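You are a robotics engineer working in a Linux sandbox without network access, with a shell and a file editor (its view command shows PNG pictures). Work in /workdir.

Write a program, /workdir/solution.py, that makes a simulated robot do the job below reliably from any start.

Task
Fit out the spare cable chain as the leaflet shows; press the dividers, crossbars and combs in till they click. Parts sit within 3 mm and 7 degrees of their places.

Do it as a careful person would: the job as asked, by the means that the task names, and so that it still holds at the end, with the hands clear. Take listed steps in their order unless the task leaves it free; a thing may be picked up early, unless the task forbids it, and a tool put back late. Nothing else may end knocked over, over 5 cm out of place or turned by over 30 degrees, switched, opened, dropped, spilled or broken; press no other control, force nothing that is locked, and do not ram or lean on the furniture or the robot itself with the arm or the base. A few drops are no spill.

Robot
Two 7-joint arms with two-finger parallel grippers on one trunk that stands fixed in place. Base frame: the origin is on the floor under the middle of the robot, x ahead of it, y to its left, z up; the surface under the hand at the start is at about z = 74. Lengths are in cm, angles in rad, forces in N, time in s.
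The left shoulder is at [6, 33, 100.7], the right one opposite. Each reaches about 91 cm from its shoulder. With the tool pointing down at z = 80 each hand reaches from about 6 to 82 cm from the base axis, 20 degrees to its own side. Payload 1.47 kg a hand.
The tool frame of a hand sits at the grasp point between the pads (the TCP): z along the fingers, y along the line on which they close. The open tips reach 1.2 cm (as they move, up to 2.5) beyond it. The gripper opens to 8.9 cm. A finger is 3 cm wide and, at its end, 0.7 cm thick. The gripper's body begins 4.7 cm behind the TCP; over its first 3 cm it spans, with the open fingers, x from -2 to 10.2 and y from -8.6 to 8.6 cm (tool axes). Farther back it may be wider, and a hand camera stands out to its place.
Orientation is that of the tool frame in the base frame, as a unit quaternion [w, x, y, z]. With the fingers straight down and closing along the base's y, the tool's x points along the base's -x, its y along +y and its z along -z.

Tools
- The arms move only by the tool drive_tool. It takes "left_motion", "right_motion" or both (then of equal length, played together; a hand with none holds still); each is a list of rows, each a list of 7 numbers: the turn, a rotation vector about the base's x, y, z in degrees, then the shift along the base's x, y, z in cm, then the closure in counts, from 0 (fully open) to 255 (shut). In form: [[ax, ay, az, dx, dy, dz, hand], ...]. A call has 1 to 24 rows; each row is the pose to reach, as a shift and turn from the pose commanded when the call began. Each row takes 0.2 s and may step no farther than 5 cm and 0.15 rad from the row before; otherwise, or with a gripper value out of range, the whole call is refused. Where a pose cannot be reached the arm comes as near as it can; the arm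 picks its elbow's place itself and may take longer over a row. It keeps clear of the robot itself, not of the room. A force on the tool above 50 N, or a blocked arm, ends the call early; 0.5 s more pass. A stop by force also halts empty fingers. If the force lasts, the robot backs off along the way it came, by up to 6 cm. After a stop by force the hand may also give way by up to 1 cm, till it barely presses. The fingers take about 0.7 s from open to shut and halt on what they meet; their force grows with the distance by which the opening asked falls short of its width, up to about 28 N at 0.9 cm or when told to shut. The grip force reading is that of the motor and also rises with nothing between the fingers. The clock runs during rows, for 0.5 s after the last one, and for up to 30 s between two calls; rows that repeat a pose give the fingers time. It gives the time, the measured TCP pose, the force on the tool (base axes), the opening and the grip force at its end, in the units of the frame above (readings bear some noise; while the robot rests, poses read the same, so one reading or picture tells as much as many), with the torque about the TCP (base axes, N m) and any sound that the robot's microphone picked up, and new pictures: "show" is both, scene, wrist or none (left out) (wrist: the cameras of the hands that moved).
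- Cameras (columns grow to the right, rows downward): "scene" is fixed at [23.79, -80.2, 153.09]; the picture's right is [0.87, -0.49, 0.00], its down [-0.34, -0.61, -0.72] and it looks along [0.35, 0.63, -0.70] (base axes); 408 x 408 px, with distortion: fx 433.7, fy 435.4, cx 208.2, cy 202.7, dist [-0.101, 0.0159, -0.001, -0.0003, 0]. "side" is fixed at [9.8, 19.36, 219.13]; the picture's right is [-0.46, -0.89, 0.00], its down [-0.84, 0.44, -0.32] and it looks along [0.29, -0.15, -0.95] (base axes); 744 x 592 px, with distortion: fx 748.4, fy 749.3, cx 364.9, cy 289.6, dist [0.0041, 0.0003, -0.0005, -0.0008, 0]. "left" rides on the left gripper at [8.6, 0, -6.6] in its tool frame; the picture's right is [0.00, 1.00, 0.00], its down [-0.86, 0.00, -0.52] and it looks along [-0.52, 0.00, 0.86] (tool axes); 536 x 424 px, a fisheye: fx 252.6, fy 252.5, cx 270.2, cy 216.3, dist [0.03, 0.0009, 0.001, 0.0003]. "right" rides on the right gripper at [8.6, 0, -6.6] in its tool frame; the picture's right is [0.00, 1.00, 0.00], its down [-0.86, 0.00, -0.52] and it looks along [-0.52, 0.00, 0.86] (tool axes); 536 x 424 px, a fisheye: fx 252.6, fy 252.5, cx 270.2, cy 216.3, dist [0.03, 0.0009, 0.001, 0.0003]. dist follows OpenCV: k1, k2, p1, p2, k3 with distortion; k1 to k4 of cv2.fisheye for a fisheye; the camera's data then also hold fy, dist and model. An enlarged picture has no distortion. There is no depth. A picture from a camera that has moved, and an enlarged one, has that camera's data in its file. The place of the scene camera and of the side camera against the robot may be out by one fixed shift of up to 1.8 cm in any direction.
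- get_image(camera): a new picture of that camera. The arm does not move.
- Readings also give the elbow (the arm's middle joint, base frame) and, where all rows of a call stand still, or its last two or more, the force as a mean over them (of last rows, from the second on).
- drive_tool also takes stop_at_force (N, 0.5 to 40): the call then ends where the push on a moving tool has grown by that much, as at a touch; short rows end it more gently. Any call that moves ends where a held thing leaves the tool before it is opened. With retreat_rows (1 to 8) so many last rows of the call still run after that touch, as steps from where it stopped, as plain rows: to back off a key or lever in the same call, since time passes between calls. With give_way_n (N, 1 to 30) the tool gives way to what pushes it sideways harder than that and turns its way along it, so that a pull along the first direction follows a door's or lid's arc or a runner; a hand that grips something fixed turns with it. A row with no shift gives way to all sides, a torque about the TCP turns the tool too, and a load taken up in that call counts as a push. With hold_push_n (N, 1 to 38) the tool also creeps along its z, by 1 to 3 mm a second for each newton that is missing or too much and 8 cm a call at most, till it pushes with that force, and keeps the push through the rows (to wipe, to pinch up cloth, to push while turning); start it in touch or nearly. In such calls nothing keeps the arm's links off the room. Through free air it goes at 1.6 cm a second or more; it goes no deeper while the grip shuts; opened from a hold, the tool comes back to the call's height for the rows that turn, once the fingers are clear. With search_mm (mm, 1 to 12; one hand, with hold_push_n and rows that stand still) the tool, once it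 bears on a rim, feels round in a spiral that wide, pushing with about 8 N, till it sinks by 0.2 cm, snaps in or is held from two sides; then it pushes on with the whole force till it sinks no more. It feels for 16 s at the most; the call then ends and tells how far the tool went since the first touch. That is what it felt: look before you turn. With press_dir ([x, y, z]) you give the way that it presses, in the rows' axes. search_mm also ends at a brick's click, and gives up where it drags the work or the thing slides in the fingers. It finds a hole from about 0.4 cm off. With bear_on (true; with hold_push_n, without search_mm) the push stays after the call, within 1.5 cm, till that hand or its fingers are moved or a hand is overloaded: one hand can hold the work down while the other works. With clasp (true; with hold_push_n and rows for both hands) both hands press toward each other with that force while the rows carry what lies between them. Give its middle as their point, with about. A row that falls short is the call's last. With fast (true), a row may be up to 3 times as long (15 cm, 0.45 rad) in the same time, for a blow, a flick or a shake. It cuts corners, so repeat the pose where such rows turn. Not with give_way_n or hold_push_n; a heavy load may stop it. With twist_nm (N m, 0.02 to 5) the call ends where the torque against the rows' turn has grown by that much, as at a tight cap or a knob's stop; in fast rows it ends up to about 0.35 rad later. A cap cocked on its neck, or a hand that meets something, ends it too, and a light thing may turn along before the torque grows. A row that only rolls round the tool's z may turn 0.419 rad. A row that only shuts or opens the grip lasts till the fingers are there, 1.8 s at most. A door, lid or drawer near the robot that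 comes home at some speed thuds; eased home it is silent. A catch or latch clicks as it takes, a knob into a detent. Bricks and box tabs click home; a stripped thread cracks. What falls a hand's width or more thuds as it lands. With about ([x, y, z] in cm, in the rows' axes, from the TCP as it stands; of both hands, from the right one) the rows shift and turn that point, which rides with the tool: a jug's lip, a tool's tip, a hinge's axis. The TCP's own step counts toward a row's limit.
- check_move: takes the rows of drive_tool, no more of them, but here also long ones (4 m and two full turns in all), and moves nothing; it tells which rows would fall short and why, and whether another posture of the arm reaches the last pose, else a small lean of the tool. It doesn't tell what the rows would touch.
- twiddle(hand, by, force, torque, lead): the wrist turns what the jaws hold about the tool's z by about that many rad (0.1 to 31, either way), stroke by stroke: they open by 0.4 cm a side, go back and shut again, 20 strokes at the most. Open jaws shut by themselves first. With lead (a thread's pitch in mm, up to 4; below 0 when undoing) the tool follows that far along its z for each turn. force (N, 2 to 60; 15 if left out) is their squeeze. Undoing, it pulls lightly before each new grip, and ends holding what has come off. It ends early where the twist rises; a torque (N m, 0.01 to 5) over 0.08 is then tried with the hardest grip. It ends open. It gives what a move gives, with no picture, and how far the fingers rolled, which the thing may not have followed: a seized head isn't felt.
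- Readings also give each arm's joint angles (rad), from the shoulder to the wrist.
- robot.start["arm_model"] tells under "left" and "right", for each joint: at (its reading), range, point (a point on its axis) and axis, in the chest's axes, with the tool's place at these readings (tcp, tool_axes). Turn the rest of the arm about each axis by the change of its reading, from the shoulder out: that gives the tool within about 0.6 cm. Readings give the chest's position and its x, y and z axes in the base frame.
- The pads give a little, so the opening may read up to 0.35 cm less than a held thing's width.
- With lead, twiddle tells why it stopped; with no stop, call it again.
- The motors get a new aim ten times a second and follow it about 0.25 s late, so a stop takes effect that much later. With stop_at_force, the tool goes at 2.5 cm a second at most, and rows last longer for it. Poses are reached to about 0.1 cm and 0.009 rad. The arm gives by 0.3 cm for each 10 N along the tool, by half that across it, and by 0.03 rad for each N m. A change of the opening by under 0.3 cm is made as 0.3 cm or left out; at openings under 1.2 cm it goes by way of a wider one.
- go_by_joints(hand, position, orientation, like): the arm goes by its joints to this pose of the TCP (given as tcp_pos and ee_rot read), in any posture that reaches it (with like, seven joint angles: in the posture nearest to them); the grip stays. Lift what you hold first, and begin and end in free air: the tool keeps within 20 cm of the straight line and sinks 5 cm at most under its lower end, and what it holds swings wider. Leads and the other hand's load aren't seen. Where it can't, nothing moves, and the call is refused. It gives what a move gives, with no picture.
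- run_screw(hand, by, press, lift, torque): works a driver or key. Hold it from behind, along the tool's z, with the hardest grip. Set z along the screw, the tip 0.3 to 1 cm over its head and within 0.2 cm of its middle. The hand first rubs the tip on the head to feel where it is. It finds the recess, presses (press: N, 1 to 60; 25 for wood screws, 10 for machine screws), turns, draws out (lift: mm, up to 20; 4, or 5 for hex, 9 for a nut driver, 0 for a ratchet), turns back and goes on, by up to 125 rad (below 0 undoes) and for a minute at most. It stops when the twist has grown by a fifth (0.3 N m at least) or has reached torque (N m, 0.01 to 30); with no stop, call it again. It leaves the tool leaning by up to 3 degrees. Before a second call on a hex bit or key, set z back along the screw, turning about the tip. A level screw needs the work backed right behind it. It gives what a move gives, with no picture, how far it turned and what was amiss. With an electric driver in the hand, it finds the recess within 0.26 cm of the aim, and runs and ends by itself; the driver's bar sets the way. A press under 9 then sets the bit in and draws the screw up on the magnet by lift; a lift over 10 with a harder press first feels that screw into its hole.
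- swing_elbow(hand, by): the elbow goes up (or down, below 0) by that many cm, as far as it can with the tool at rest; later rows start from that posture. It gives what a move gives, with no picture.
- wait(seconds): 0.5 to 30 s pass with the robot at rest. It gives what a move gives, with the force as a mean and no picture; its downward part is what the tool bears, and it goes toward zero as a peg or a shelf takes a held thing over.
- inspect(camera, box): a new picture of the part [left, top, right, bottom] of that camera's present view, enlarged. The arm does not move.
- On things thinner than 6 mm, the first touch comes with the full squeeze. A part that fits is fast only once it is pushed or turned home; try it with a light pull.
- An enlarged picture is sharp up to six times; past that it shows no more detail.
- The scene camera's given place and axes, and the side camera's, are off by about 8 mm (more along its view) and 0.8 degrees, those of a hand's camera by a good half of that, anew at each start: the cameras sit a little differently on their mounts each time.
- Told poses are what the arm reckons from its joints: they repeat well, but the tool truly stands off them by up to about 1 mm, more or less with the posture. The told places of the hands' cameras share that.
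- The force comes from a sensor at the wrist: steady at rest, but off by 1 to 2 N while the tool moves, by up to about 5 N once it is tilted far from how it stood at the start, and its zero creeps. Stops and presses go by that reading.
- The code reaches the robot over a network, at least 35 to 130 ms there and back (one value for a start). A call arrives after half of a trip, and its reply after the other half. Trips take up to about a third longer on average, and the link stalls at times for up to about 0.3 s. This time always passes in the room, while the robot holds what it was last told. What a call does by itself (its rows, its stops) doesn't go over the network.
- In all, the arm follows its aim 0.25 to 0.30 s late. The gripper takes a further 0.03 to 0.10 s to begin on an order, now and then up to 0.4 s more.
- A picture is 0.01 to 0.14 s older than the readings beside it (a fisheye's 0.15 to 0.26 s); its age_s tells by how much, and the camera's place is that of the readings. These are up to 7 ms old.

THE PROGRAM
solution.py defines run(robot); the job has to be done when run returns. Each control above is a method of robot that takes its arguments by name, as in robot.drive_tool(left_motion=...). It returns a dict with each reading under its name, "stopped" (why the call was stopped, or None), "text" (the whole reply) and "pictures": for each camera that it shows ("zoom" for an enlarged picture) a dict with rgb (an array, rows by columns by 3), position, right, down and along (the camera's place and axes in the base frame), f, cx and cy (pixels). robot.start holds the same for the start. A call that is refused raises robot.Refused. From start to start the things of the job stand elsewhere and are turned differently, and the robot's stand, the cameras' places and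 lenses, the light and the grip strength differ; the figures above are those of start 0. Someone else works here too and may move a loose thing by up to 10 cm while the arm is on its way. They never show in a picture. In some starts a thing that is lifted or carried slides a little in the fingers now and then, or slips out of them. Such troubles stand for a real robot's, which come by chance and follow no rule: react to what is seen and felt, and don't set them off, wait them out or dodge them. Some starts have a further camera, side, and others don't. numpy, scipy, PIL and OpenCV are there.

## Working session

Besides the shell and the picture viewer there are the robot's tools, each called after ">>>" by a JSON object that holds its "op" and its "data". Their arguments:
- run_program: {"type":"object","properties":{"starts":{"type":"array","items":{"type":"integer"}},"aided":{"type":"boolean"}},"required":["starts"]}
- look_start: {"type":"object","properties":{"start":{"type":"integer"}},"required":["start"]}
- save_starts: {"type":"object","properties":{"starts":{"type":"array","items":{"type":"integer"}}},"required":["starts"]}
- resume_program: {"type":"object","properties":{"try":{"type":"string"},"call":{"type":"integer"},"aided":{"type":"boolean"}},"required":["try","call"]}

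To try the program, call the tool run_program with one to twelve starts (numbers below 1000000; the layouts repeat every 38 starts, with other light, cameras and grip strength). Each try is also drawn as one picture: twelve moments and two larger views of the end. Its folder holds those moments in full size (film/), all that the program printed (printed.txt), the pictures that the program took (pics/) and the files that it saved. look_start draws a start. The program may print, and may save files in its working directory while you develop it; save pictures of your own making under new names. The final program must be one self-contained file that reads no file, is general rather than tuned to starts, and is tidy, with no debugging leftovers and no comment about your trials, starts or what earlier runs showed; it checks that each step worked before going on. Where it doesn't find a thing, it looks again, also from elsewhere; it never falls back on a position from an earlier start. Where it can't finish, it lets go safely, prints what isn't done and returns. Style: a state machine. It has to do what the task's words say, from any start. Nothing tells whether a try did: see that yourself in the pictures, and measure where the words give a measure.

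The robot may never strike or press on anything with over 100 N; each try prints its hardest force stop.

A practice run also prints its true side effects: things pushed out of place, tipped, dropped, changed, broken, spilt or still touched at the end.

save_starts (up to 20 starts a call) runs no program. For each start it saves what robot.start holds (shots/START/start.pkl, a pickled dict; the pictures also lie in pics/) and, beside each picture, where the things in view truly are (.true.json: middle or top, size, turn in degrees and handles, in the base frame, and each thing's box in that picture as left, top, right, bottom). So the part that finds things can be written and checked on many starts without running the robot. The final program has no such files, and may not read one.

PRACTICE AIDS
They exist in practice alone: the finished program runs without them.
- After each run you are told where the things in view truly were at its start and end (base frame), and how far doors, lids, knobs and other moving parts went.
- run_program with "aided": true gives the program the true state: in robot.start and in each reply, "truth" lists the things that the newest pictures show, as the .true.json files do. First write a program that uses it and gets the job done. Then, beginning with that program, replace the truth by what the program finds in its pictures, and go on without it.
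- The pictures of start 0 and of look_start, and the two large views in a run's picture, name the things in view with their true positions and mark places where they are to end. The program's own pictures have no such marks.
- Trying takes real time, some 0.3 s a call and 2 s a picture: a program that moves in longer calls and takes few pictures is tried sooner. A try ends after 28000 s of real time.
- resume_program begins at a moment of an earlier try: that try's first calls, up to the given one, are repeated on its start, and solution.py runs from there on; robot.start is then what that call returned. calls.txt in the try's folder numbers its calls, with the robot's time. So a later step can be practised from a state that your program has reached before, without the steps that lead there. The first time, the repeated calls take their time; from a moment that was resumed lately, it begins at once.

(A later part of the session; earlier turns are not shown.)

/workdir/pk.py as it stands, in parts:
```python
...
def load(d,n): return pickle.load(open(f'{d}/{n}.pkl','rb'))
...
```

View /workdir/v/b.png

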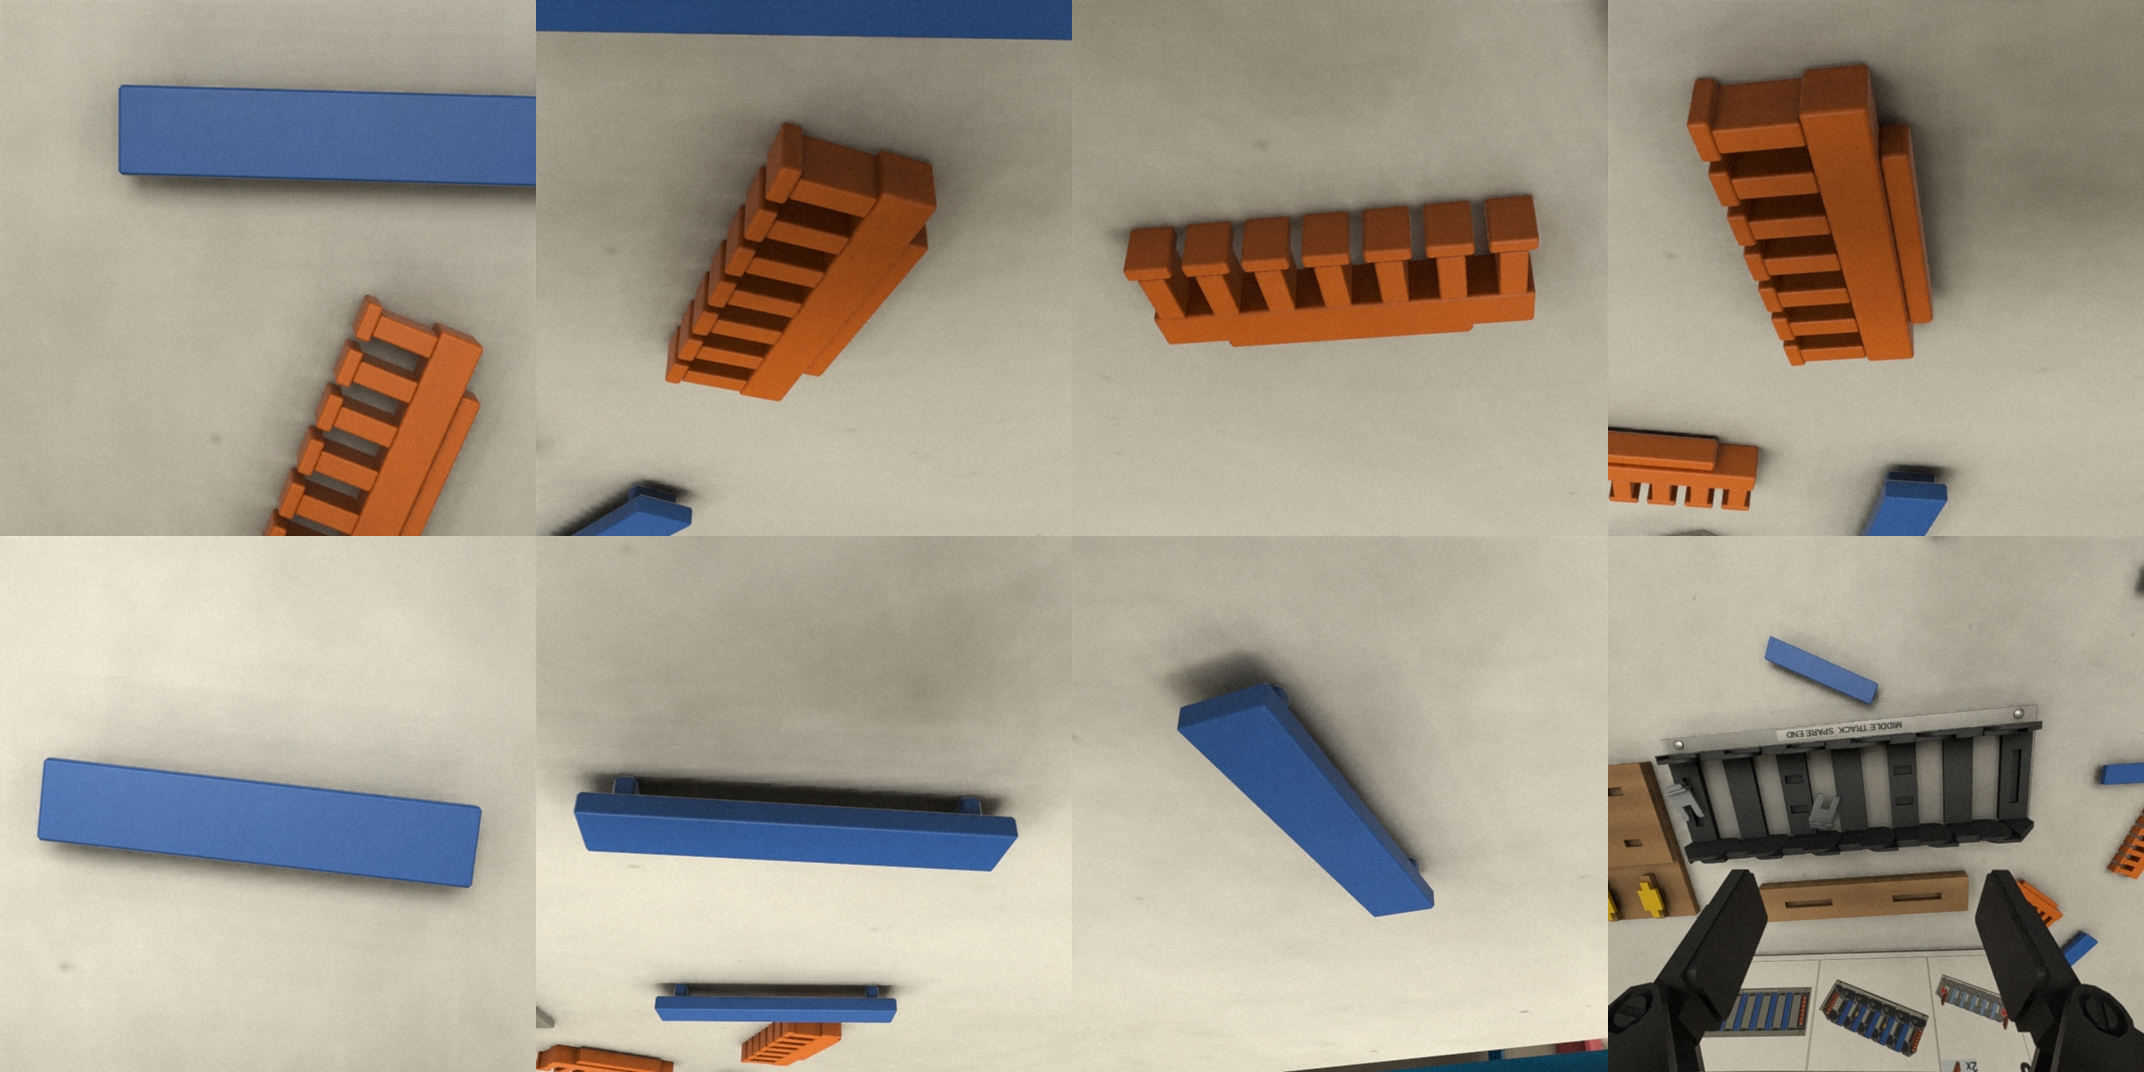

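View /workdir/v/a.png

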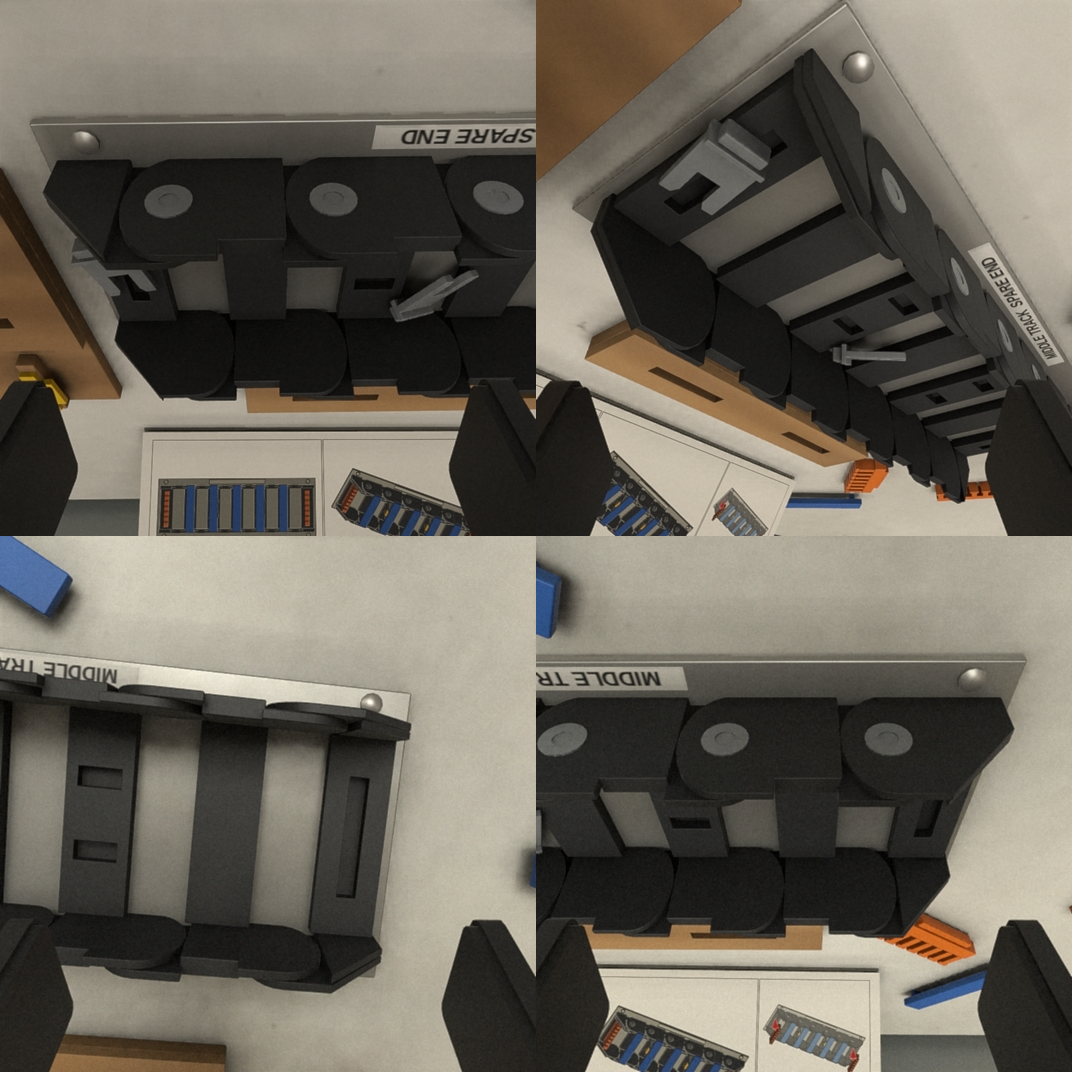

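```bash
cd /workdir; python3 - <<'E'
import pickle,numpy as np
np.set_printoptions(precision=2,suppress=True,linewidth=200)
for s in range(0,38,3):
    st=pickle.load(open(f'shots/{s}/start.pkl','rb'))
    print(s,st['chest position'],st['left_tcp_pos'],st['left_ee_rot'],st['right_tcp_pos'],st['right_ee_rot'],st['arm_model']['left']['point'][0])
    print('    ',st['left_joint angles'],st['right_joint angles'])
    print('    ',[(k,p['rgb'].shape[:2],p['f'],list(map(float,np.round(p['position'])))) for k,p in st['pictures'].items() if k!='right'])
E
ls -la --time-style=full-iso runs/004_start0 | head -8;ls -la --time-style=full-iso runs/004_start0/*.pkl | sort -k7 | awk '{print $7,$9}' | sed -n '1p;$p'; which gcc g++ cc; python3 -c "import numba" ; python3 -c "import mujoco"; python3 -V; pip list 2>/dev/null | head -40
```

```text
0 [0.01, 0.01, 100.7] [41.64, 20.15, 102.79] [0.0, 0.0, 1.0, 0.0] [42.89, -17.46, 105.76] [0.001, 0.0, 1.0, 0.0] [6.0, 33.0, 0.0]
     [0.668, -0.353, -0.278, 2.203, -0.099, 1.279, -2.707] [1.464, -0.457, -0.86, 2.046, -0.347, 1.415, -2.429]
     [('scene', (408, 408), 433.7, [24.0, -80.0, 153.0]), ('left', (424, 536), 252.6, [33.0, 20.0, 109.0]), ('side', (592, 744), 748.4, [10.0, 19.0, 219.0])]
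3 [-0.0, -0.01, 100.7] [40.38, 22.59, 104.24] [0.001, 0.0, 1.0, -0.001] [44.57, -12.19, 102.2] [0.0, -0.001, 1.0, 0.0] [6.0, 33.0, 0.0]
     [1.433, -0.707, -0.84, 2.194, -0.506, 1.477, -2.361] [0.724, -0.138, -0.216, 2.03, -0.031, 1.246, -2.623]
     [('scene', (408, 408), 403.4, [21.0, 85.0, 139.0]), ('left', (424, 536), 252.6, [32.0, 22.0, 111.0]), ('side', (592, 744), 618.6, [89.0, -1.0, 184.0])]
6 [-0.0, -0.03, 100.73] [44.19, 13.96, 102.62] [0.0, 0.0, 1.0, 0.001] [42.92, -17.34, 107.01] [0.0, 0.0, 1.0, 0.0] [6.0, 33.0, 0.0]
     [0.703, -0.178, -0.222, 2.056, -0.042, 1.26, -2.642] [1.464, -0.449, -0.852, 2.007, -0.335, 1.447, -2.435]
     [('scene', (408, 408), 496.5, [6.0, 136.0, 183.0]), ('left', (424, 536), 252.6, [36.0, 14.0, 109.0]), ('side', (592, 744), 804.3, [22.0, 31.0, 214.0])]
9 [-0.02, -0.02, 100.69] [44.57, 12.37, 104.49] [-0.001, 0.0, 1.0, 0.001] [38.84, -25.12, 104.86] [0.001, 0.0, 1.0, 0.0] [6.0, 33.0, 0.0]
     [0.841, -0.147, -0.325, 1.969, -0.049, 1.316, -2.609] [1.292, -0.744, -0.752, 2.234, -0.483, 1.506, -2.419]
     [('scene', (408, 408), 367.9, [84.0, 59.0, 150.0]), ('left', (424, 536), 252.6, [36.0, 12.0, 111.0]), ('side', (592, 744), 561.8, [33.0, -35.0, 183.0])]
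12 [-0.0, 0.01, 100.7] [41.26, 21.06, 103.08] [-0.001, -0.002, 1.0, 0.001] [43.83, -14.91, 103.17] [0.0, 0.0, 1.0, 0.0] [6.0, 33.0, 0.0]
     [0.663, -0.375, -0.286, 2.213, -0.108, 1.293, -2.712] [1.454, -0.337, -0.878, 2.061, -0.265, 1.309, -2.468]
     [('scene', (408, 408), 391.8, [37.0, -72.0, 143.0]), ('left', (424, 536), 252.6, [33.0, 21.0, 110.0]), ('side', (592, 744), 671.1, [33.0, 20.0, 185.0])]
15 [-0.01, -0.02, 100.69] [37.42, 11.48, 108.87] [0.0, 0.0, 1.0, 0.0] [38.62, -25.62, 106.36] [0.0, 0.002, 1.0, -0.001] [6.0, 33.0, 0.0]
     [1.058, -0.356, -0.372, 2.021, -0.127, 1.456, -2.419] [1.281, -0.747, -0.731, 2.197, -0.471, 1.55, -2.428]
     [('scene', (408, 408), 381.6, [20.0, 70.0, 150.0]), ('left', (424, 536), 252.6, [29.0, 11.0, 116.0]), ('side', (592, 744), 536.2, [24.0, -27.0, 181.0])]
18 [0.0, 0.02, 100.7] [38.07, 9.01, 107.61] [-0.001, 0.0, 1.0, 0.0] [33.38, -62.21, 108.91] [0.0, 0.0, 1.0, 0.0] [6.0, 33.0, 0.0]
     [0.867, -0.271, -0.194, 2.002, -0.052, 1.405, -2.452] [-0.771, -0.262, -0.038, 1.963, -0.01, 1.442, 2.334]
     [('scene', (408, 408), 333.8, [74.0, -74.0, 170.0]), ('left', (424, 536), 252.6, [29.0, 9.0, 114.0]), ('side', (592, 744), 720.7, [31.0, -8.0, 194.0])]
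21 [-0.01, 0.01, 100.7] [36.46, 14.21, 107.88] [0.0, 0.0, 1.0, 0.0] [44.29, -27.08, 100.64] [0.0, 0.001, 1.0, 0.0] [6.0, 33.0, 0.0]
     [1.072, -0.452, -0.405, 2.115, -0.175, 1.449, -2.417] [1.442, -0.691, -1.014, 2.196, -0.581, 1.393, -2.475]
     [('scene', (408, 408), 359.3, [48.0, 55.0, 165.0]), ('left', (424, 536), 252.6, [28.0, 14.0, 115.0]), ('side', (592, 744), 693.9, [23.0, -3.0, 178.0])]
24 [-0.01, 0.0, 100.7] [41.97, 19.48, 106.13] [-0.001, 0.0, 1.0, 0.0] [43.09, -16.79, 104.98] [0.001, 0.0, 1.0, 0.0] [6.0, 33.0, 0.0]
     [0.67, -0.333, -0.262, 2.094, -0.086, 1.372, -2.702] [1.478, -0.436, -0.88, 2.053, -0.339, 1.388, -2.428]
     [('scene', (408, 408), 347.0, [40.0, 86.0, 146.0]), ('left', (424, 536), 252.6, [33.0, 19.0, 113.0]), ('side', (592, 744), 726.4, [29.0, 12.0, 183.0])]
27 [0.02, -0.0, 100.69] [43.73, 15.16, 104.5] [0.0, -0.001, 1.0, 0.0] [43.36, -16.14, 103.12] [0.0, -0.001, 1.0, 0.0] [6.0, 33.0, 0.0]
     [0.702, -0.216, -0.234, 2.039, -0.052, 1.314, -2.655] [1.447, -0.389, -0.873, 2.089, -0.305, 1.323, -2.452]
     [('scene', (408, 408), 496.5, [11.0, -143.0, 188.0]), ('left', (424, 536), 252.6, [35.0, 15.0, 111.0]), ('side', (592, 744), 579.5, [71.0, 12.0, 187.0])]
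30 [0.0, 0.0, 100.72] [36.52, 14.16, 110.6] [0.0, 0.0, 1.0, 0.0] [43.82, -14.82, 100.53] [-0.001, 0.001, 1.0, 0.002] [6.0, 33.0, 0.0]
     [1.059, -0.435, -0.386, 2.026, -0.159, 1.522, -2.428] [1.456, -0.325, -0.902, 2.126, -0.264, 1.23, -2.47]
     [('scene', (408, 408), 496.5, [-3.0, 133.0, 189.0]), ('left', (424, 536), 252.6, [28.0, 14.0, 117.0]), ('side', (592, 744), 804.3, [13.0, -35.0, 215.0])]
33 [-0.0, -0.01, 100.69] [38.42, 25.81, 106.07] [0.001, 0.0, 1.0, 0.002] [44.16, -13.89, 100.01] [0.0, 0.0, 1.0, 0.0] [6.0, 33.0, 0.0]
     [0.6, -0.529, -0.29, 2.239, -0.15, 1.412, -2.77] [1.141, -0.204, -0.628, 2.119, -0.129, 1.19, -2.571]
     [('scene', (408, 408), 358.7, [22.0, 66.0, 158.0]), ('left', (424, 536), 252.6, [30.0, 26.0, 113.0]), ('side', (592, 744), 704.1, [31.0, -25.0, 184.0])]
36 [0.0, -0.0, 100.69] [43.85, 14.76, 106.83] [0.0, 0.001, 1.0, 0.001] [42.95, -17.03, 103.09] [-0.002, 0.0, 1.0, 0.0] [6.0, 33.0, 0.0]
     [0.738, -0.208, -0.258, 1.963, -0.054, 1.381, -2.648] [1.438, -0.428, -0.867, 2.108, -0.328, 1.333, -2.443]
     [('scene', (408, 408), 460.5, [25.0, 104.0, 172.0]), ('left', (424, 536), 252.6, [35.0, 15.0, 113.0]), ('side', (592, 744), 673.8, [35.0, 3.0, 188.0])]
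total 19784
drwxr-xr-x 4 agent agent    4096 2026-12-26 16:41:20.625675210 +0000 .
drwxr-xr-x 4 agent agent    4096 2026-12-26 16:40:49.365673716 +0000 ..
-rw-r--r-- 1 agent agent  864382 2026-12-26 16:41:09.705288220 +0000 b0.pkl
-rw-r--r-- 1 agent agent  864382 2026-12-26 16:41:10.952312528 +0000 b1.pkl
-rw-r--r-- 1 agent agent  864380 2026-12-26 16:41:12.233674809 +0000 b2.pkl
-rw-r--r-- 1 agent agent  864506 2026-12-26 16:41:04.736469186 +0000 c0.pkl
-rw-r--r-- 1 agent agent  864375 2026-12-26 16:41:05.909287644 +0000 c1.pkl
16:40:51.071237563 runs/004_start0/d0.pkl
16:41:16.935740164 runs/004_start0/ch6.pkl
Python 3.13.15which: no gcc in (/usr/local/sbin:/usr/local/bin:/usr/sbin:/usr/bin:/sbin:/bin)
which: no g++ in (/usr/local/sbin:/usr/local/bin:/usr/sbin:/usr/bin:/sbin:/bin)
which: no cc in (/usr/local/sbin:/usr/local/bin:/usr/sbin:/usr/bin:/sbin:/bin)
Traceback (most recent call last):
  File "<string>", line 1, in <module>
    import numba
ModuleNotFoundError: No module named 'numba'
```

```bash
mkdir -p /workdir/src; cd /workdir; cat > src/a_base.py <<'E'
import itertools

import cv2
import numpy as np
from scipy import ndimage
from scipy.optimize import least_squares
from scipy.spatial import ConvexHull
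from scipy.spatial.transform import Rotation

# ---------------------------------------------------------------------------
# Poses are 4 x 4 matrices in the base frame; lengths are in cm.
# ---------------------------------------------------------------------------
HANDS = ("left", "right")
X, Y, Z = np.eye(3)


def unit(v):
    v = np.asarray(v, float)
    return v / np.maximum(np.linalg.norm(v, axis=-1, keepdims=True), 1e-12)


def pose(rot=None, pos=None):
    T = np.eye(4)
    if rot is not None:
        T[:3, :3] = rot
    if pos is not None:
        T[:3, 3] = pos
    return T


def shift(*pos):
    return pose(pos=np.hstack(pos))


def turn(axis, degrees):
    return pose(cv2.Rodrigues(unit(axis) * np.radians(degrees))[0])


def inverse(T):
    return pose(T[:3, :3].T, -T[:3, :3].T @ T[:3, 3])


def apply(T, points):
    return np.asarray(points, float) @ T[:3, :3].T + T[:3, 3]


def twist(v):
    """The pose of a rotation vector v[:3] (rad) and a shift v[3:]."""
    return pose(cv2.Rodrigues(np.array(v[:3], float))[0], v[3:6])


def untwist(T):
    return np.r_[Rotation.from_matrix(T[:3, :3]).as_rotvec(), T[:3, 3]]


def frame(z, y, pos=None):
    """The pose whose z axis is z and whose y axis is as near y as can be."""
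    z = unit(z)
    x = unit(np.cross(y, z))
    return pose(np.c_[x, np.cross(z, x), z], pos)


def gap(A, B):
    """Distance (cm) and angle (degrees) between two poses."""
    v = untwist(inverse(A) @ B)
    return np.linalg.norm(v[3:]), np.degrees(np.linalg.norm(v[:3]))


def blend(A, B, s):
    v = Rotation.from_matrix(B[:3, :3] @ A[:3, :3].T).as_rotvec()
    return pose(cv2.Rodrigues(v * s)[0] @ A[:3, :3], A[:3, 3] + s * (B[:3, 3] - A[:3, 3]))


def angle(a, b):
    return np.degrees(np.arccos(np.clip(unit(a) @ unit(b), -1, 1)))


DOWN = turn(Y, 180)
E
cat > kin0.py <<'E'
exec(open('/workdir/src/a_base.py').read())
class Kinematics:
    def __init__(self, model, chest):
        self.at=np.array(model['at']); self.low,self.high=np.array(model['range']).T
        self.points=apply(chest,model['point']); self.axes=unit(model['axis'])@chest[:3,:3].T
        a=np.array(model['tool_axes'])
        self.tool=chest@frame(a[2],a[1],model['tcp'])
        K=np.array([np.cross(np.eye(3),a) for a in self.axes]); self.K=K; self.KK=K@K
    def forward(self,q):
        q=np.atleast_2d(q)-self.at; n=len(q)
        R=np.tile(np.eye(3),(n,1,1)); t=np.zeros((n,3)); P=np.empty((n,7,3)); A=np.empty((n,7,3))
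        steps=np.eye(3)+np.sin(q)[...,None,None]*self.K+(1-np.cos(q))[...,None,None]*self.KK
        for j in range(7):
            P[:,j]=R@self.points[j]+t; A[:,j]=R@self.axes[j]
            R=R@steps[:,j]; t=P[:,j]-R@self.points[j]
        T=np.tile(np.eye(4),(n,1,1)); T[:,:3,:3]=R@self.tool[:3,:3]; T[:,:3,3]=R@self.tool[:3,3]+t
        return T,P,A
    def solve(self,goals,q,steps=40,rest=None):
        goals=np.asarray(goals).reshape(-1,4,4); q=np.array(np.broadcast_to(q,(len(goals),7)))
        for i in range(steps):
            T,P,A=self.forward(q)
            e=np.c_[(goals[:,:3,3]-T[:,:3,3])/30,Rotation.from_matrix(goals[:,:3,:3]@T[:,:3,:3].transpose(0,2,1)).as_rotvec()]
            J=np.concatenate([np.cross(A,T[:,None,:3,3]-P)/30,A],2).transpose(0,2,1)
            Ji=J.transpose(0,2,1)@np.linalg.inv(J@J.transpose(0,2,1)+1e-3*np.eye(6))
            d=(Ji@e[...,None])[...,0]
            if rest is not None and i<steps-6:
                g=0.3*(rest-q)*np.array([.3,.3,1,.3,.6,.3,.2]); d+=g-(Ji@J@g[...,None])[...,0]
            d/=np.maximum(1,np.abs(d).max(1,keepdims=True)/0.5)
            q=np.clip(q+d,self.low+.05,self.high-.05)
        return q,np.linalg.norm(e,axis=1)<.004
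def kins(st):
    ch=pose(np.array(st['chest axes']).T,st['chest position'])
    return {h:Kinematics(st['arm_model'][h],ch) for h in HANDS}
E
python3 - <<'E'
exec(open('/workdir/kin0.py').read())
import pickle,glob
np.set_printoptions(precision=2,suppress=True,linewidth=200)
st=pickle.load(open('shots/0/start.pkl','rb')); K=kins(st)
for h in HANDS:
    T,P,A=K[h].forward(np.zeros(7)); print(h,T[0],P[0],A[0],sep='\n')
import os
for f in sorted(glob.glob('runs/004_start0/*.pkl'),key=os.path.getmtime):
    l=pickle.load(open(f,'rb'))['last']
    h='left' if f.split('/')[-1][:-4] in 'c0 c1 c2 c3 b0 b1 b2 ch3 ch4 ch5 ch6'.split() else 'right'
    T,P,A=K[h].forward(l[h+'_joint angles'])
    print(f[16:],np.array(l[h+'_joint angles']),T[0,:3,3]-l[h+'_tcp_pos'],l[h+'_elbow'])
E
```

```text
left
[[ -1.    -0.    -0.    -4.1 ]
 [  0.    -1.     0.    33.02]
 [ -0.     0.     1.   188.93]
 [  0.     0.     0.     1.  ]]
[[  6.01  33.01 100.7 ]
 [  6.01  33.01 100.7 ]
 [  6.01  33.01 130.  ]
 [ 11.26  33.01 130.  ]
 [  3.5   33.01 164.25]
 [  3.5   33.01 164.25]
 [ -4.1   33.01 173.95]]
[[ 0.  0. -1.]
 [ 0.  1.  0.]
 [-0. -0. -1.]
 [ 0.  1.  0.]
 [ 0.  0. -1.]
 [ 0.  1.  0.]
 [ 0. -0. -1.]]
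right
[[ -1.     0.     0.    -4.09]
 [ -0.    -1.    -0.   -33.  ]
 [  0.    -0.     1.   188.93]
 [  0.     0.     0.     1.  ]]
[[  6.01 -32.99 100.7 ]
 [  6.01 -32.99 100.7 ]
 [  6.02 -32.99 130.  ]
 [ 11.26 -32.99 130.  ]
 [  3.51 -33.   164.25]
 [  3.51 -33.   164.25]
 [ -4.1  -33.   173.95]]
[[ 0.  0.  1.]
 [ 0.  1.  0.]
 [ 0. -0.  1.]
 [-0.  1.  0.]
 [ 0. -0.  1.]
 [-0.  1.  0.]
 [ 0. -0.  1.]]
d0.pkl [ 2.05 -0.74 -2.    1.78 -0.59  1.65 -2.86] [-0.05  0.05 -0.  ] [20.19, -49.69, 120.8]
d1.pkl [ 0.7  -0.88 -1.26  2.85 -1.24  0.69 -2.67] [0.02 0.01 0.02] [-7.31, -50.72, 120.6]
d2.pkl [ 0.89 -0.42 -0.96  2.73 -1.02  0.75 -1.35] [ 0.    0.01 -0.  ] [3.59, -42.88, 128.72]
d3.pkl [ 0.94 -1.81 -1.4   2.7  -1.55  1.53 -3.06] [0.03 0.02 0.02] [-6.71, -59.21, 94.59]
s0.pkl [ 3.04 -1.34 -1.77  0.31 -1.25  1.99 -2.98] [-0.    0.07  0.01] [35.21, -30.8, 106.3]
s1.pkl [ 2.2  -1.46 -1.49  1.78 -1.7   1.4  -2.29] [ 0.   -0.01 -0.04] [27.29, -53.4, 104.3]
s2.pkl [ 2.64 -1.36 -1.59  1.35 -1.67  1.71 -1.28] [-0.    0.03 -0.03] [33.7, -42.09, 106.89]
h0.pkl [ 3.06 -1.31 -1.61  0.26 -1.39  2.12 -2.83] [ 0.02 -0.02 -0.02] [34.69, -30.09, 108.11]
ch0.pkl [ 3.04 -1.3  -1.67  0.33 -1.31  2.11 -2.79] [-0.    0.07  0.05] [34.8, -30.69, 108.01]
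ch1.pkl [ 2.28 -1.29 -1.44  2.15 -1.58  1.44 -1.8 ] [ 0.07 -0.1  -0.  ] [28.2, -50.81, 109.4]
ch2.pkl [ 2.12 -1.72 -1.3   2.07 -1.6   1.54 -3.06] [ 0.04 -0.02  0.04] [25.6, -55.22, 97.8]
c0.pkl [-0.05  1.13  0.29  0.46 -0.23  1.92 -3.06] [0.03 0.03 0.01] [34.69, 33.1, 108.59]
c1.pkl [-0.44  0.42  0.39  2.1  -0.45  0.26 -2.84] [ 0.02 -0.01 -0.01] [21.7, 38.1, 125.5]
c2.pkl [ 0.18  0.57 -0.03  1.71 -0.56  0.77 -1.55] [0.05 0.04 0.06] [25.91, 29.52, 122.5]
c3.pkl [-1.23  1.28  1.43  1.84 -1.36  0.95 -3.06] [ 0.02 -0.03  0.03] [20.39, 57.89, 108.2]
b0.pkl [-1.18  0.97  1.46  1.89 -0.76  1.69 -2.56] [0.04 0.04 0.01] [20.22, 53.6, 116.83]
b1.pkl [-2.93  0.41  2.41  3.01 -1.47  0.02 -2.22] [0.04 0.02 0.01] [-1.1, 38.1, 129.21]
b2.pkl [-2.3   0.2   2.6   2.71 -0.97  0.74 -1.  ] [ 0.07 -0.01  0.02] [7.1, 35.8, 130.3]
ch3.pkl [-2.78 -1.18  2.74  0.43  0.46  1.99 -2.81] [-0.    0.04 -0.05] [33.81, 24.8, 107.28]
ch4.pkl [-1.84 -0.2   2.29  2.28  0.01  0.43 -2.68] [ 0.05 -0.03  0.02] [12.3, 25.3, 128.7]
ch5.pkl [-2.68 -0.14  3.05  2.28 -0.05  0.39 -3.06] [0.07 0.02 0.04] [14.42, 29.31, 129.01]
ch6.pkl [-2.62 -1.02  2.83  0.48  0.36  1.89 -2.83] [ 0.03  0.07 -0.06] [30.69, 20.6, 111.79]
```

```bash
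cd /workdir; cat > lib1.py <<'E'
exec(open('/workdir/kin0.py').read())
import pickle,time
np.set_printoptions(precision=2,suppress=True,linewidth=200)
def tcp(l,h):
    q=l[h+'_ee_rot']; return pose(Rotation.from_quat([*q[1:],q[0]]).as_matrix(),l[h+'_tcp_pos'])
def toq(T):
    q=Rotation.from_matrix(T[:3,:3]).as_quat(); return [float(q[3]),*map(float,q[:3])]
REST=np.array([0,0,0,1.8,0,1.2,0.])
CAMP=np.array([8.6,0,-6.6]); CAMA=np.array([-0.517,0,0.856])
class Ex:
    def __init__(s,robot):
        s.r=robot; s.last=robot.start; s.grip={'left':0,'right':0}; s.n=0; s.K=kins(pickle.load(open('/workdir/shots/0/start.pkl','rb')))
    def T(s,h): return tcp(s.last,h)
    def q(s,h): return np.array(s.last[h+'_joint angles'])
    def ik(s,h,T):
        seeds=np.array([REST+[a,0.3,0,0,0,0,b] for a in(-.8,0,.8) for b in (-2.3,0,2.3)])
        q,ok=s.K[h].solve([T]*len(seeds),seeds,60,REST)
        if not ok.any(): return None
        q=q[ok]; c=(((q-REST)*[.3,.3,1,.3,.6,.3,.2])**2).sum(1)
        return q[c.argmin()]
    def go(s,h,T):
        q=s.ik(h,T)
        if q is None: print('no ik',T[:3,3]); return False
        t0=time.time(); r0=s.last['time_s']
        try: s.last=s.r.go_by_joints(hand=h,position=T[:3,3].tolist(),orientation=toq(T),like=q.tolist())
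        except s.r.Refused as e: print('refused',e); return False
        print('go',h,T[:3,3],'err',np.array(gap(T,s.T(h))),'q',q,'dq',s.q(h)-q,s.last['stopped'],'%.1f %.1f'%(time.time()-t0,s.last['time_s']-r0))
        return True
    def move(s,h,T,grip=None,step=4.0,hold=0,show='none',**kw):
        T0=s.T(h)
        if grip is not None: s.grip[h]=grip
        d=T[:3,3]-T0[:3,3]; rv=Rotation.from_matrix(T[:3,:3]@T0[:3,:3].T).as_rotvec()
        n=max(1,int(np.ceil(max(np.linalg.norm(d)/step,np.linalg.norm(rv)/0.14))))
        rows=[[*map(float,np.degrees(rv)*min(1,k/n)),*map(float,d*min(1,k/n)),s.grip[h]] for k in range(1,n+1+hold)]
        t0=time.time(); r0=s.last['time_s']
        s.last=l=s.r.drive_tool(**{h+'_motion':rows},show=show,**kw)
        print('mv',h,T[:3,3],'at',s.T(h)[:3,3],'ang %.2f'%gap(T,s.T(h))[1],'q',s.q(h),'F',l[h+'_force'],'w',l[h+'_width'],'gf',l[h+'_grip_force'],l['stopped'],'%.1f %.1f'%(time.time()-t0,l['time_s']-r0))
        return l
    def jaws(s,h,g):
        s.grip[h]=g; s.last=l=s.r.drive_tool(**{h+'_motion':[[0,0,0,0,0,0,g]]*2},show='none')
        print('jaws',h,g,'w',l[h+'_width'],'gf',l[h+'_grip_force'],'F',l[h+'_force'],l['stopped'])
    def snap(s,cam,box=None,name=None):
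        r=s.r.get_image(camera=cam) if box is None else s.r.inspect(camera=cam,box=[int(b) for b in box])
        p=r['pictures'][cam if box is None else 'zoom']
        name=name or f'p{s.n}'; s.n+=1
        pickle.dump({'pic':p,'cam':cam,'box':box,'truth':r.get('truth'),'last':{k:v for k,v in s.last.items() if k not in('pictures','arm_model')}},open(name+'.pkl','wb'))
        return p
    def look(s,h,P,yaw,pitch,dist,half,name):
        T=turn(Z,yaw)@turn(Y,31.1-pitch)@DOWN
        T[:3,3]=np.array(P)-T[:3,:3]@(CAMA*dist+CAMP)
        if not s.go(h,T): return
        s.move(h,s.T(h),hold=1)
        r=min(210,252*np.arctan(half/dist))
        return s.snap(h,[270-r,216-r,270+r,216+r],name)
E
cat > solution.py <<'E'
exec(open('/workdir/lib1.py').read())
def run(robot):
    x=Ex(robot)
    x.go('left',shift(35,45,100)@DOWN)
    C=np.array([57,0,76.])
    k=0
    for h in ('right','left'):
        sg=-1 if h=='right' else 1
        for P,yaw,pitch,dist,half in [(C,180,0,32,24),(C,150,15,32,24),(C,-150,15,32,24),(C,0,35,32,24),(C,-90*sg,30,32,24),(C,90*sg,20,32,24),
              (C+[0,13*sg,0],180,0,21,9),(C+[0,13*sg,0],180,35,21,9),(C+[0,13*sg,0],0,45,21,9),(C+[0,13*sg,0],-90*sg,40,21,9),(C+[0,13*sg,0],90*sg,30,21,9),(C+[0,6*sg,0],180,0,20,5),(C+[0,6*sg,0],90*sg,25,20,5)]:
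            x.look(h,P,yaw,pitch,dist,half,f'ch{k}'); k+=1
        x.go(h,shift(42,35*sg,90)@turn(Z,180)@DOWN)
        for g in (0,100,180,255):
            x.jaws(h,g); x.move(h,x.T(h),hold=1)
            x.snap(h,[110,130,430,424],f'f{h}{g}')
        x.jaws(h,0)
        x.go(h,shift(35,45*sg,100)@turn(Z,180)@DOWN)
    h='right'
    x.go(h,shift(42,-35,82)@turn(Z,180)@DOWN)
    for g in (0,60,120,180,220,255):
        x.jaws(h,g)
        x.move(h,shift(42,-35,77.5)@turn(Z,180)@DOWN)
        l=x.move(h,shift(42,-35,74.5)@turn(Z,180)@DOWN,step=.15,stop_at_force=3)
        if g==0: print(l['text'])
        x.move(h,shift(42,-35,79)@turn(Z,180)@DOWN)
E
```

```text
(no output)
```

>>> {"op": "run_program", "data": {"starts": [13], "aided": true}}

```text
start 13: the program ran to its end; ended at 195 s after 134 calls; force stops 0; side effects: none; picture: runs/005_start13/film.png
truly, at the start (base frame, cm): chain shelf middle [69.3, -28.0, 76.1], turned -95.0 degrees; chain shelf middle [68.7, -34.6, 76.1], turned -95.0 degrees; chain divider middle [44.0, 4.2, 74.4], turned -150.0 degrees; chain divider middle [30.6, -17.1, 74.4], turned -103.0 degrees; chain divider middle [77.3, -5.5, 74.4], turned -3.0 degrees; chain divider middle [59.9, -48.2, 74.4], turned 62.0 degrees; chain crossbar middle [34.1, 25.8, 74.7], turned 72.0 degrees; chain crossbar middle [45.8, 31.1, 74.7], turned 179.0 degrees; chain crossbar middle [58.1, 41.7, 74.7], turned 57.0 degrees; chain crossbar middle [77.7, 25.0, 74.7], turned 96.0 degrees; chain crossbar middle [62.4, 25.7, 74.7], turned -83.0 degrees; tie comb middle [72.9, 15.6, 74.6], turned -87.0 degrees; tie comb middle [70.6, -16.9, 74.6], turned 67.0 degrees; divider holder middle [62.2, -30.7, 74.9], turned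 -95.0 degrees; comb holder middle [71.0, 0.0, 74.8], turned -90.0 degrees
truly, at the end (base frame, cm): chain shelf middle [69.3, -28.0, 76.1], turned -95.0 degrees; chain shelf middle [68.7, -34.6, 76.1], turned -95.0 degrees; chain divider middle [44.0, 4.2, 74.4], turned -150.0 degrees; chain divider middle [30.6, -17.1, 74.4], turned -103.0 degrees; chain divider middle [77.3, -5.5, 74.4], turned -3.0 degrees; chain divider middle [59.9, -48.2, 74.4], turned 62.0 degrees; chain crossbar middle [34.1, 25.8, 74.7], turned 72.0 degrees; chain crossbar middle [45.8, 31.1, 74.7], turned 179.0 degrees; chain crossbar middle [58.1, 41.7, 74.7], turned 57.0 degrees; chain crossbar middle [77.7, 25.0, 74.7], turned 96.0 degrees; chain crossbar middle [62.4, 25.7, 74.7], turned -83.0 degrees; tie comb middle [72.9, 15.6, 74.6], turned -87.0 degrees; tie comb middle [70.6, -16.9, 74.6], turned 67.0 degrees; divider holder middle [62.2, -30.7, 74.9], turned -95.0 degrees
.2 0.8
mv right [ 42.  -35.   74.5] at [ 42.   -34.97  76.36] ang 0.23 q [-0.06  0.09  0.    2.64 -0.    0.41 -0.05] F [0.1, -0.1, 0.4] w 4.69 gf 0.0 stopped in row 10 (right hand): the force on the tool changed by as much as was asked; the commanded pose now lies on the row's line, as far along as the tool got 0.5 2.5
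mv right [ 42. -35.  79.] at [ 41.95 -35.01  78.94] ang 0.11 q [-0.06  0.    0.    2.64 -0.    0.5  -0.05] F [0.0, 0.1, -0.1] w 4.69 gf 0.0 None 0.3 0.8
jaws right 180 w 2.59 gf 0.2 F [0.0, 0.0, 0.4] None
mv right [ 42.  -35.   77.5] at [ 41.95 -35.02  77.46] ang 0.23 q [-0.06  0.05  0.    2.65 -0.01  0.45 -0.05] F [-0.5, -0.2, 0.2] w 2.59 gf 0.0 None 0.2 1.0
mv right [ 42.  -35.   74.5] at [ 42.01 -35.01  76.56] ang 0.26 q [-0.06  0.08  0.    2.65 -0.01  0.41 -0.04] F [0.4, -0.1, 0.7] w 2.59 gf 0.1 stopped in row 9 (right hand): the force on the tool changed by as much as was asked; the commanded pose now lies on the row's line, as far along as the tool got 0.4 2.4
mv right [ 42. -35.  79.] at [ 42.05 -34.99  79.  ] ang 0.28 q [-0.06  0.    0.    2.64  0.01  0.5  -0.06] F [0.6, -0.3, 0.3] w 2.59 gf 0.0 None 0.2 0.8
jaws right 220 w 1.19 gf 0.0 F [0.2, 0.0, 0.1] None
mv right [ 42.  -35.   77.5] at [ 42.   -34.96  77.49] ang 0.23 q [-0.06  0.05  0.01  2.65  0.01  0.45 -0.06] F [0.2, -0.1, 0.2] w 1.19 gf 0.0 None 0.2 0.8
mv right [ 42.  -35.   74.5] at [ 41.96 -35.01  76.56] ang 0.11 q [-0.06  0.08  0.    2.65  0.01  0.41 -0.06] F [-0.3, -0.3, 1.1] w 1.19 gf 0.0 stopped in row 9 (right hand): the force on the tool changed by as much as was asked; the commanded pose now lies on the row's line, as far along as the tool got 0.4 2.3
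mv right [ 42. -35.  79.] at [ 41.98 -35.    79.01] ang 0.38 q [-0.06 -0.    0.    2.64 -0.01  0.5  -0.04] F [0.3, -0.1, 0.1] w 1.19 gf 0.1 None 0.3 0.8
jaws right 255 w 0.0 gf 22.8 F [0.0, -0.1, -0.2] None
mv right [ 42.  -35.   77.5] at [ 42.01 -35.01  77.45] ang 0.38 q [-0.06  0.05  0.    2.64 -0.01  0.45 -0.05] F [0.1, -0.4, 0.1] w 0.0 gf 22.9 None 0.2 0.8
mv right [ 42.  -35.   74.5] at [ 42.06 -35.02  76.48] ang 0.46 q [-0.06  0.09  0.01  2.65  0.01  0.41 -0.07] F [-0.2, -0.1, 0.5] w 0.0 gf 22.5 stopped in row 9 (right hand): the force on the tool changed by as much as was asked; the commanded pose now lies on the row's line, as far along as the tool got 0.5 2.4
mv right [ 42. -35.  79.] at [ 41.86 -34.95  78.99] ang 0.50 q [-0.06 -0.01  0.    2.65 -0.01  0.49 -0.04] F [0.2, 0.3, 0.0] w 0.0 gf 22.3 None 0.2 0.8
```

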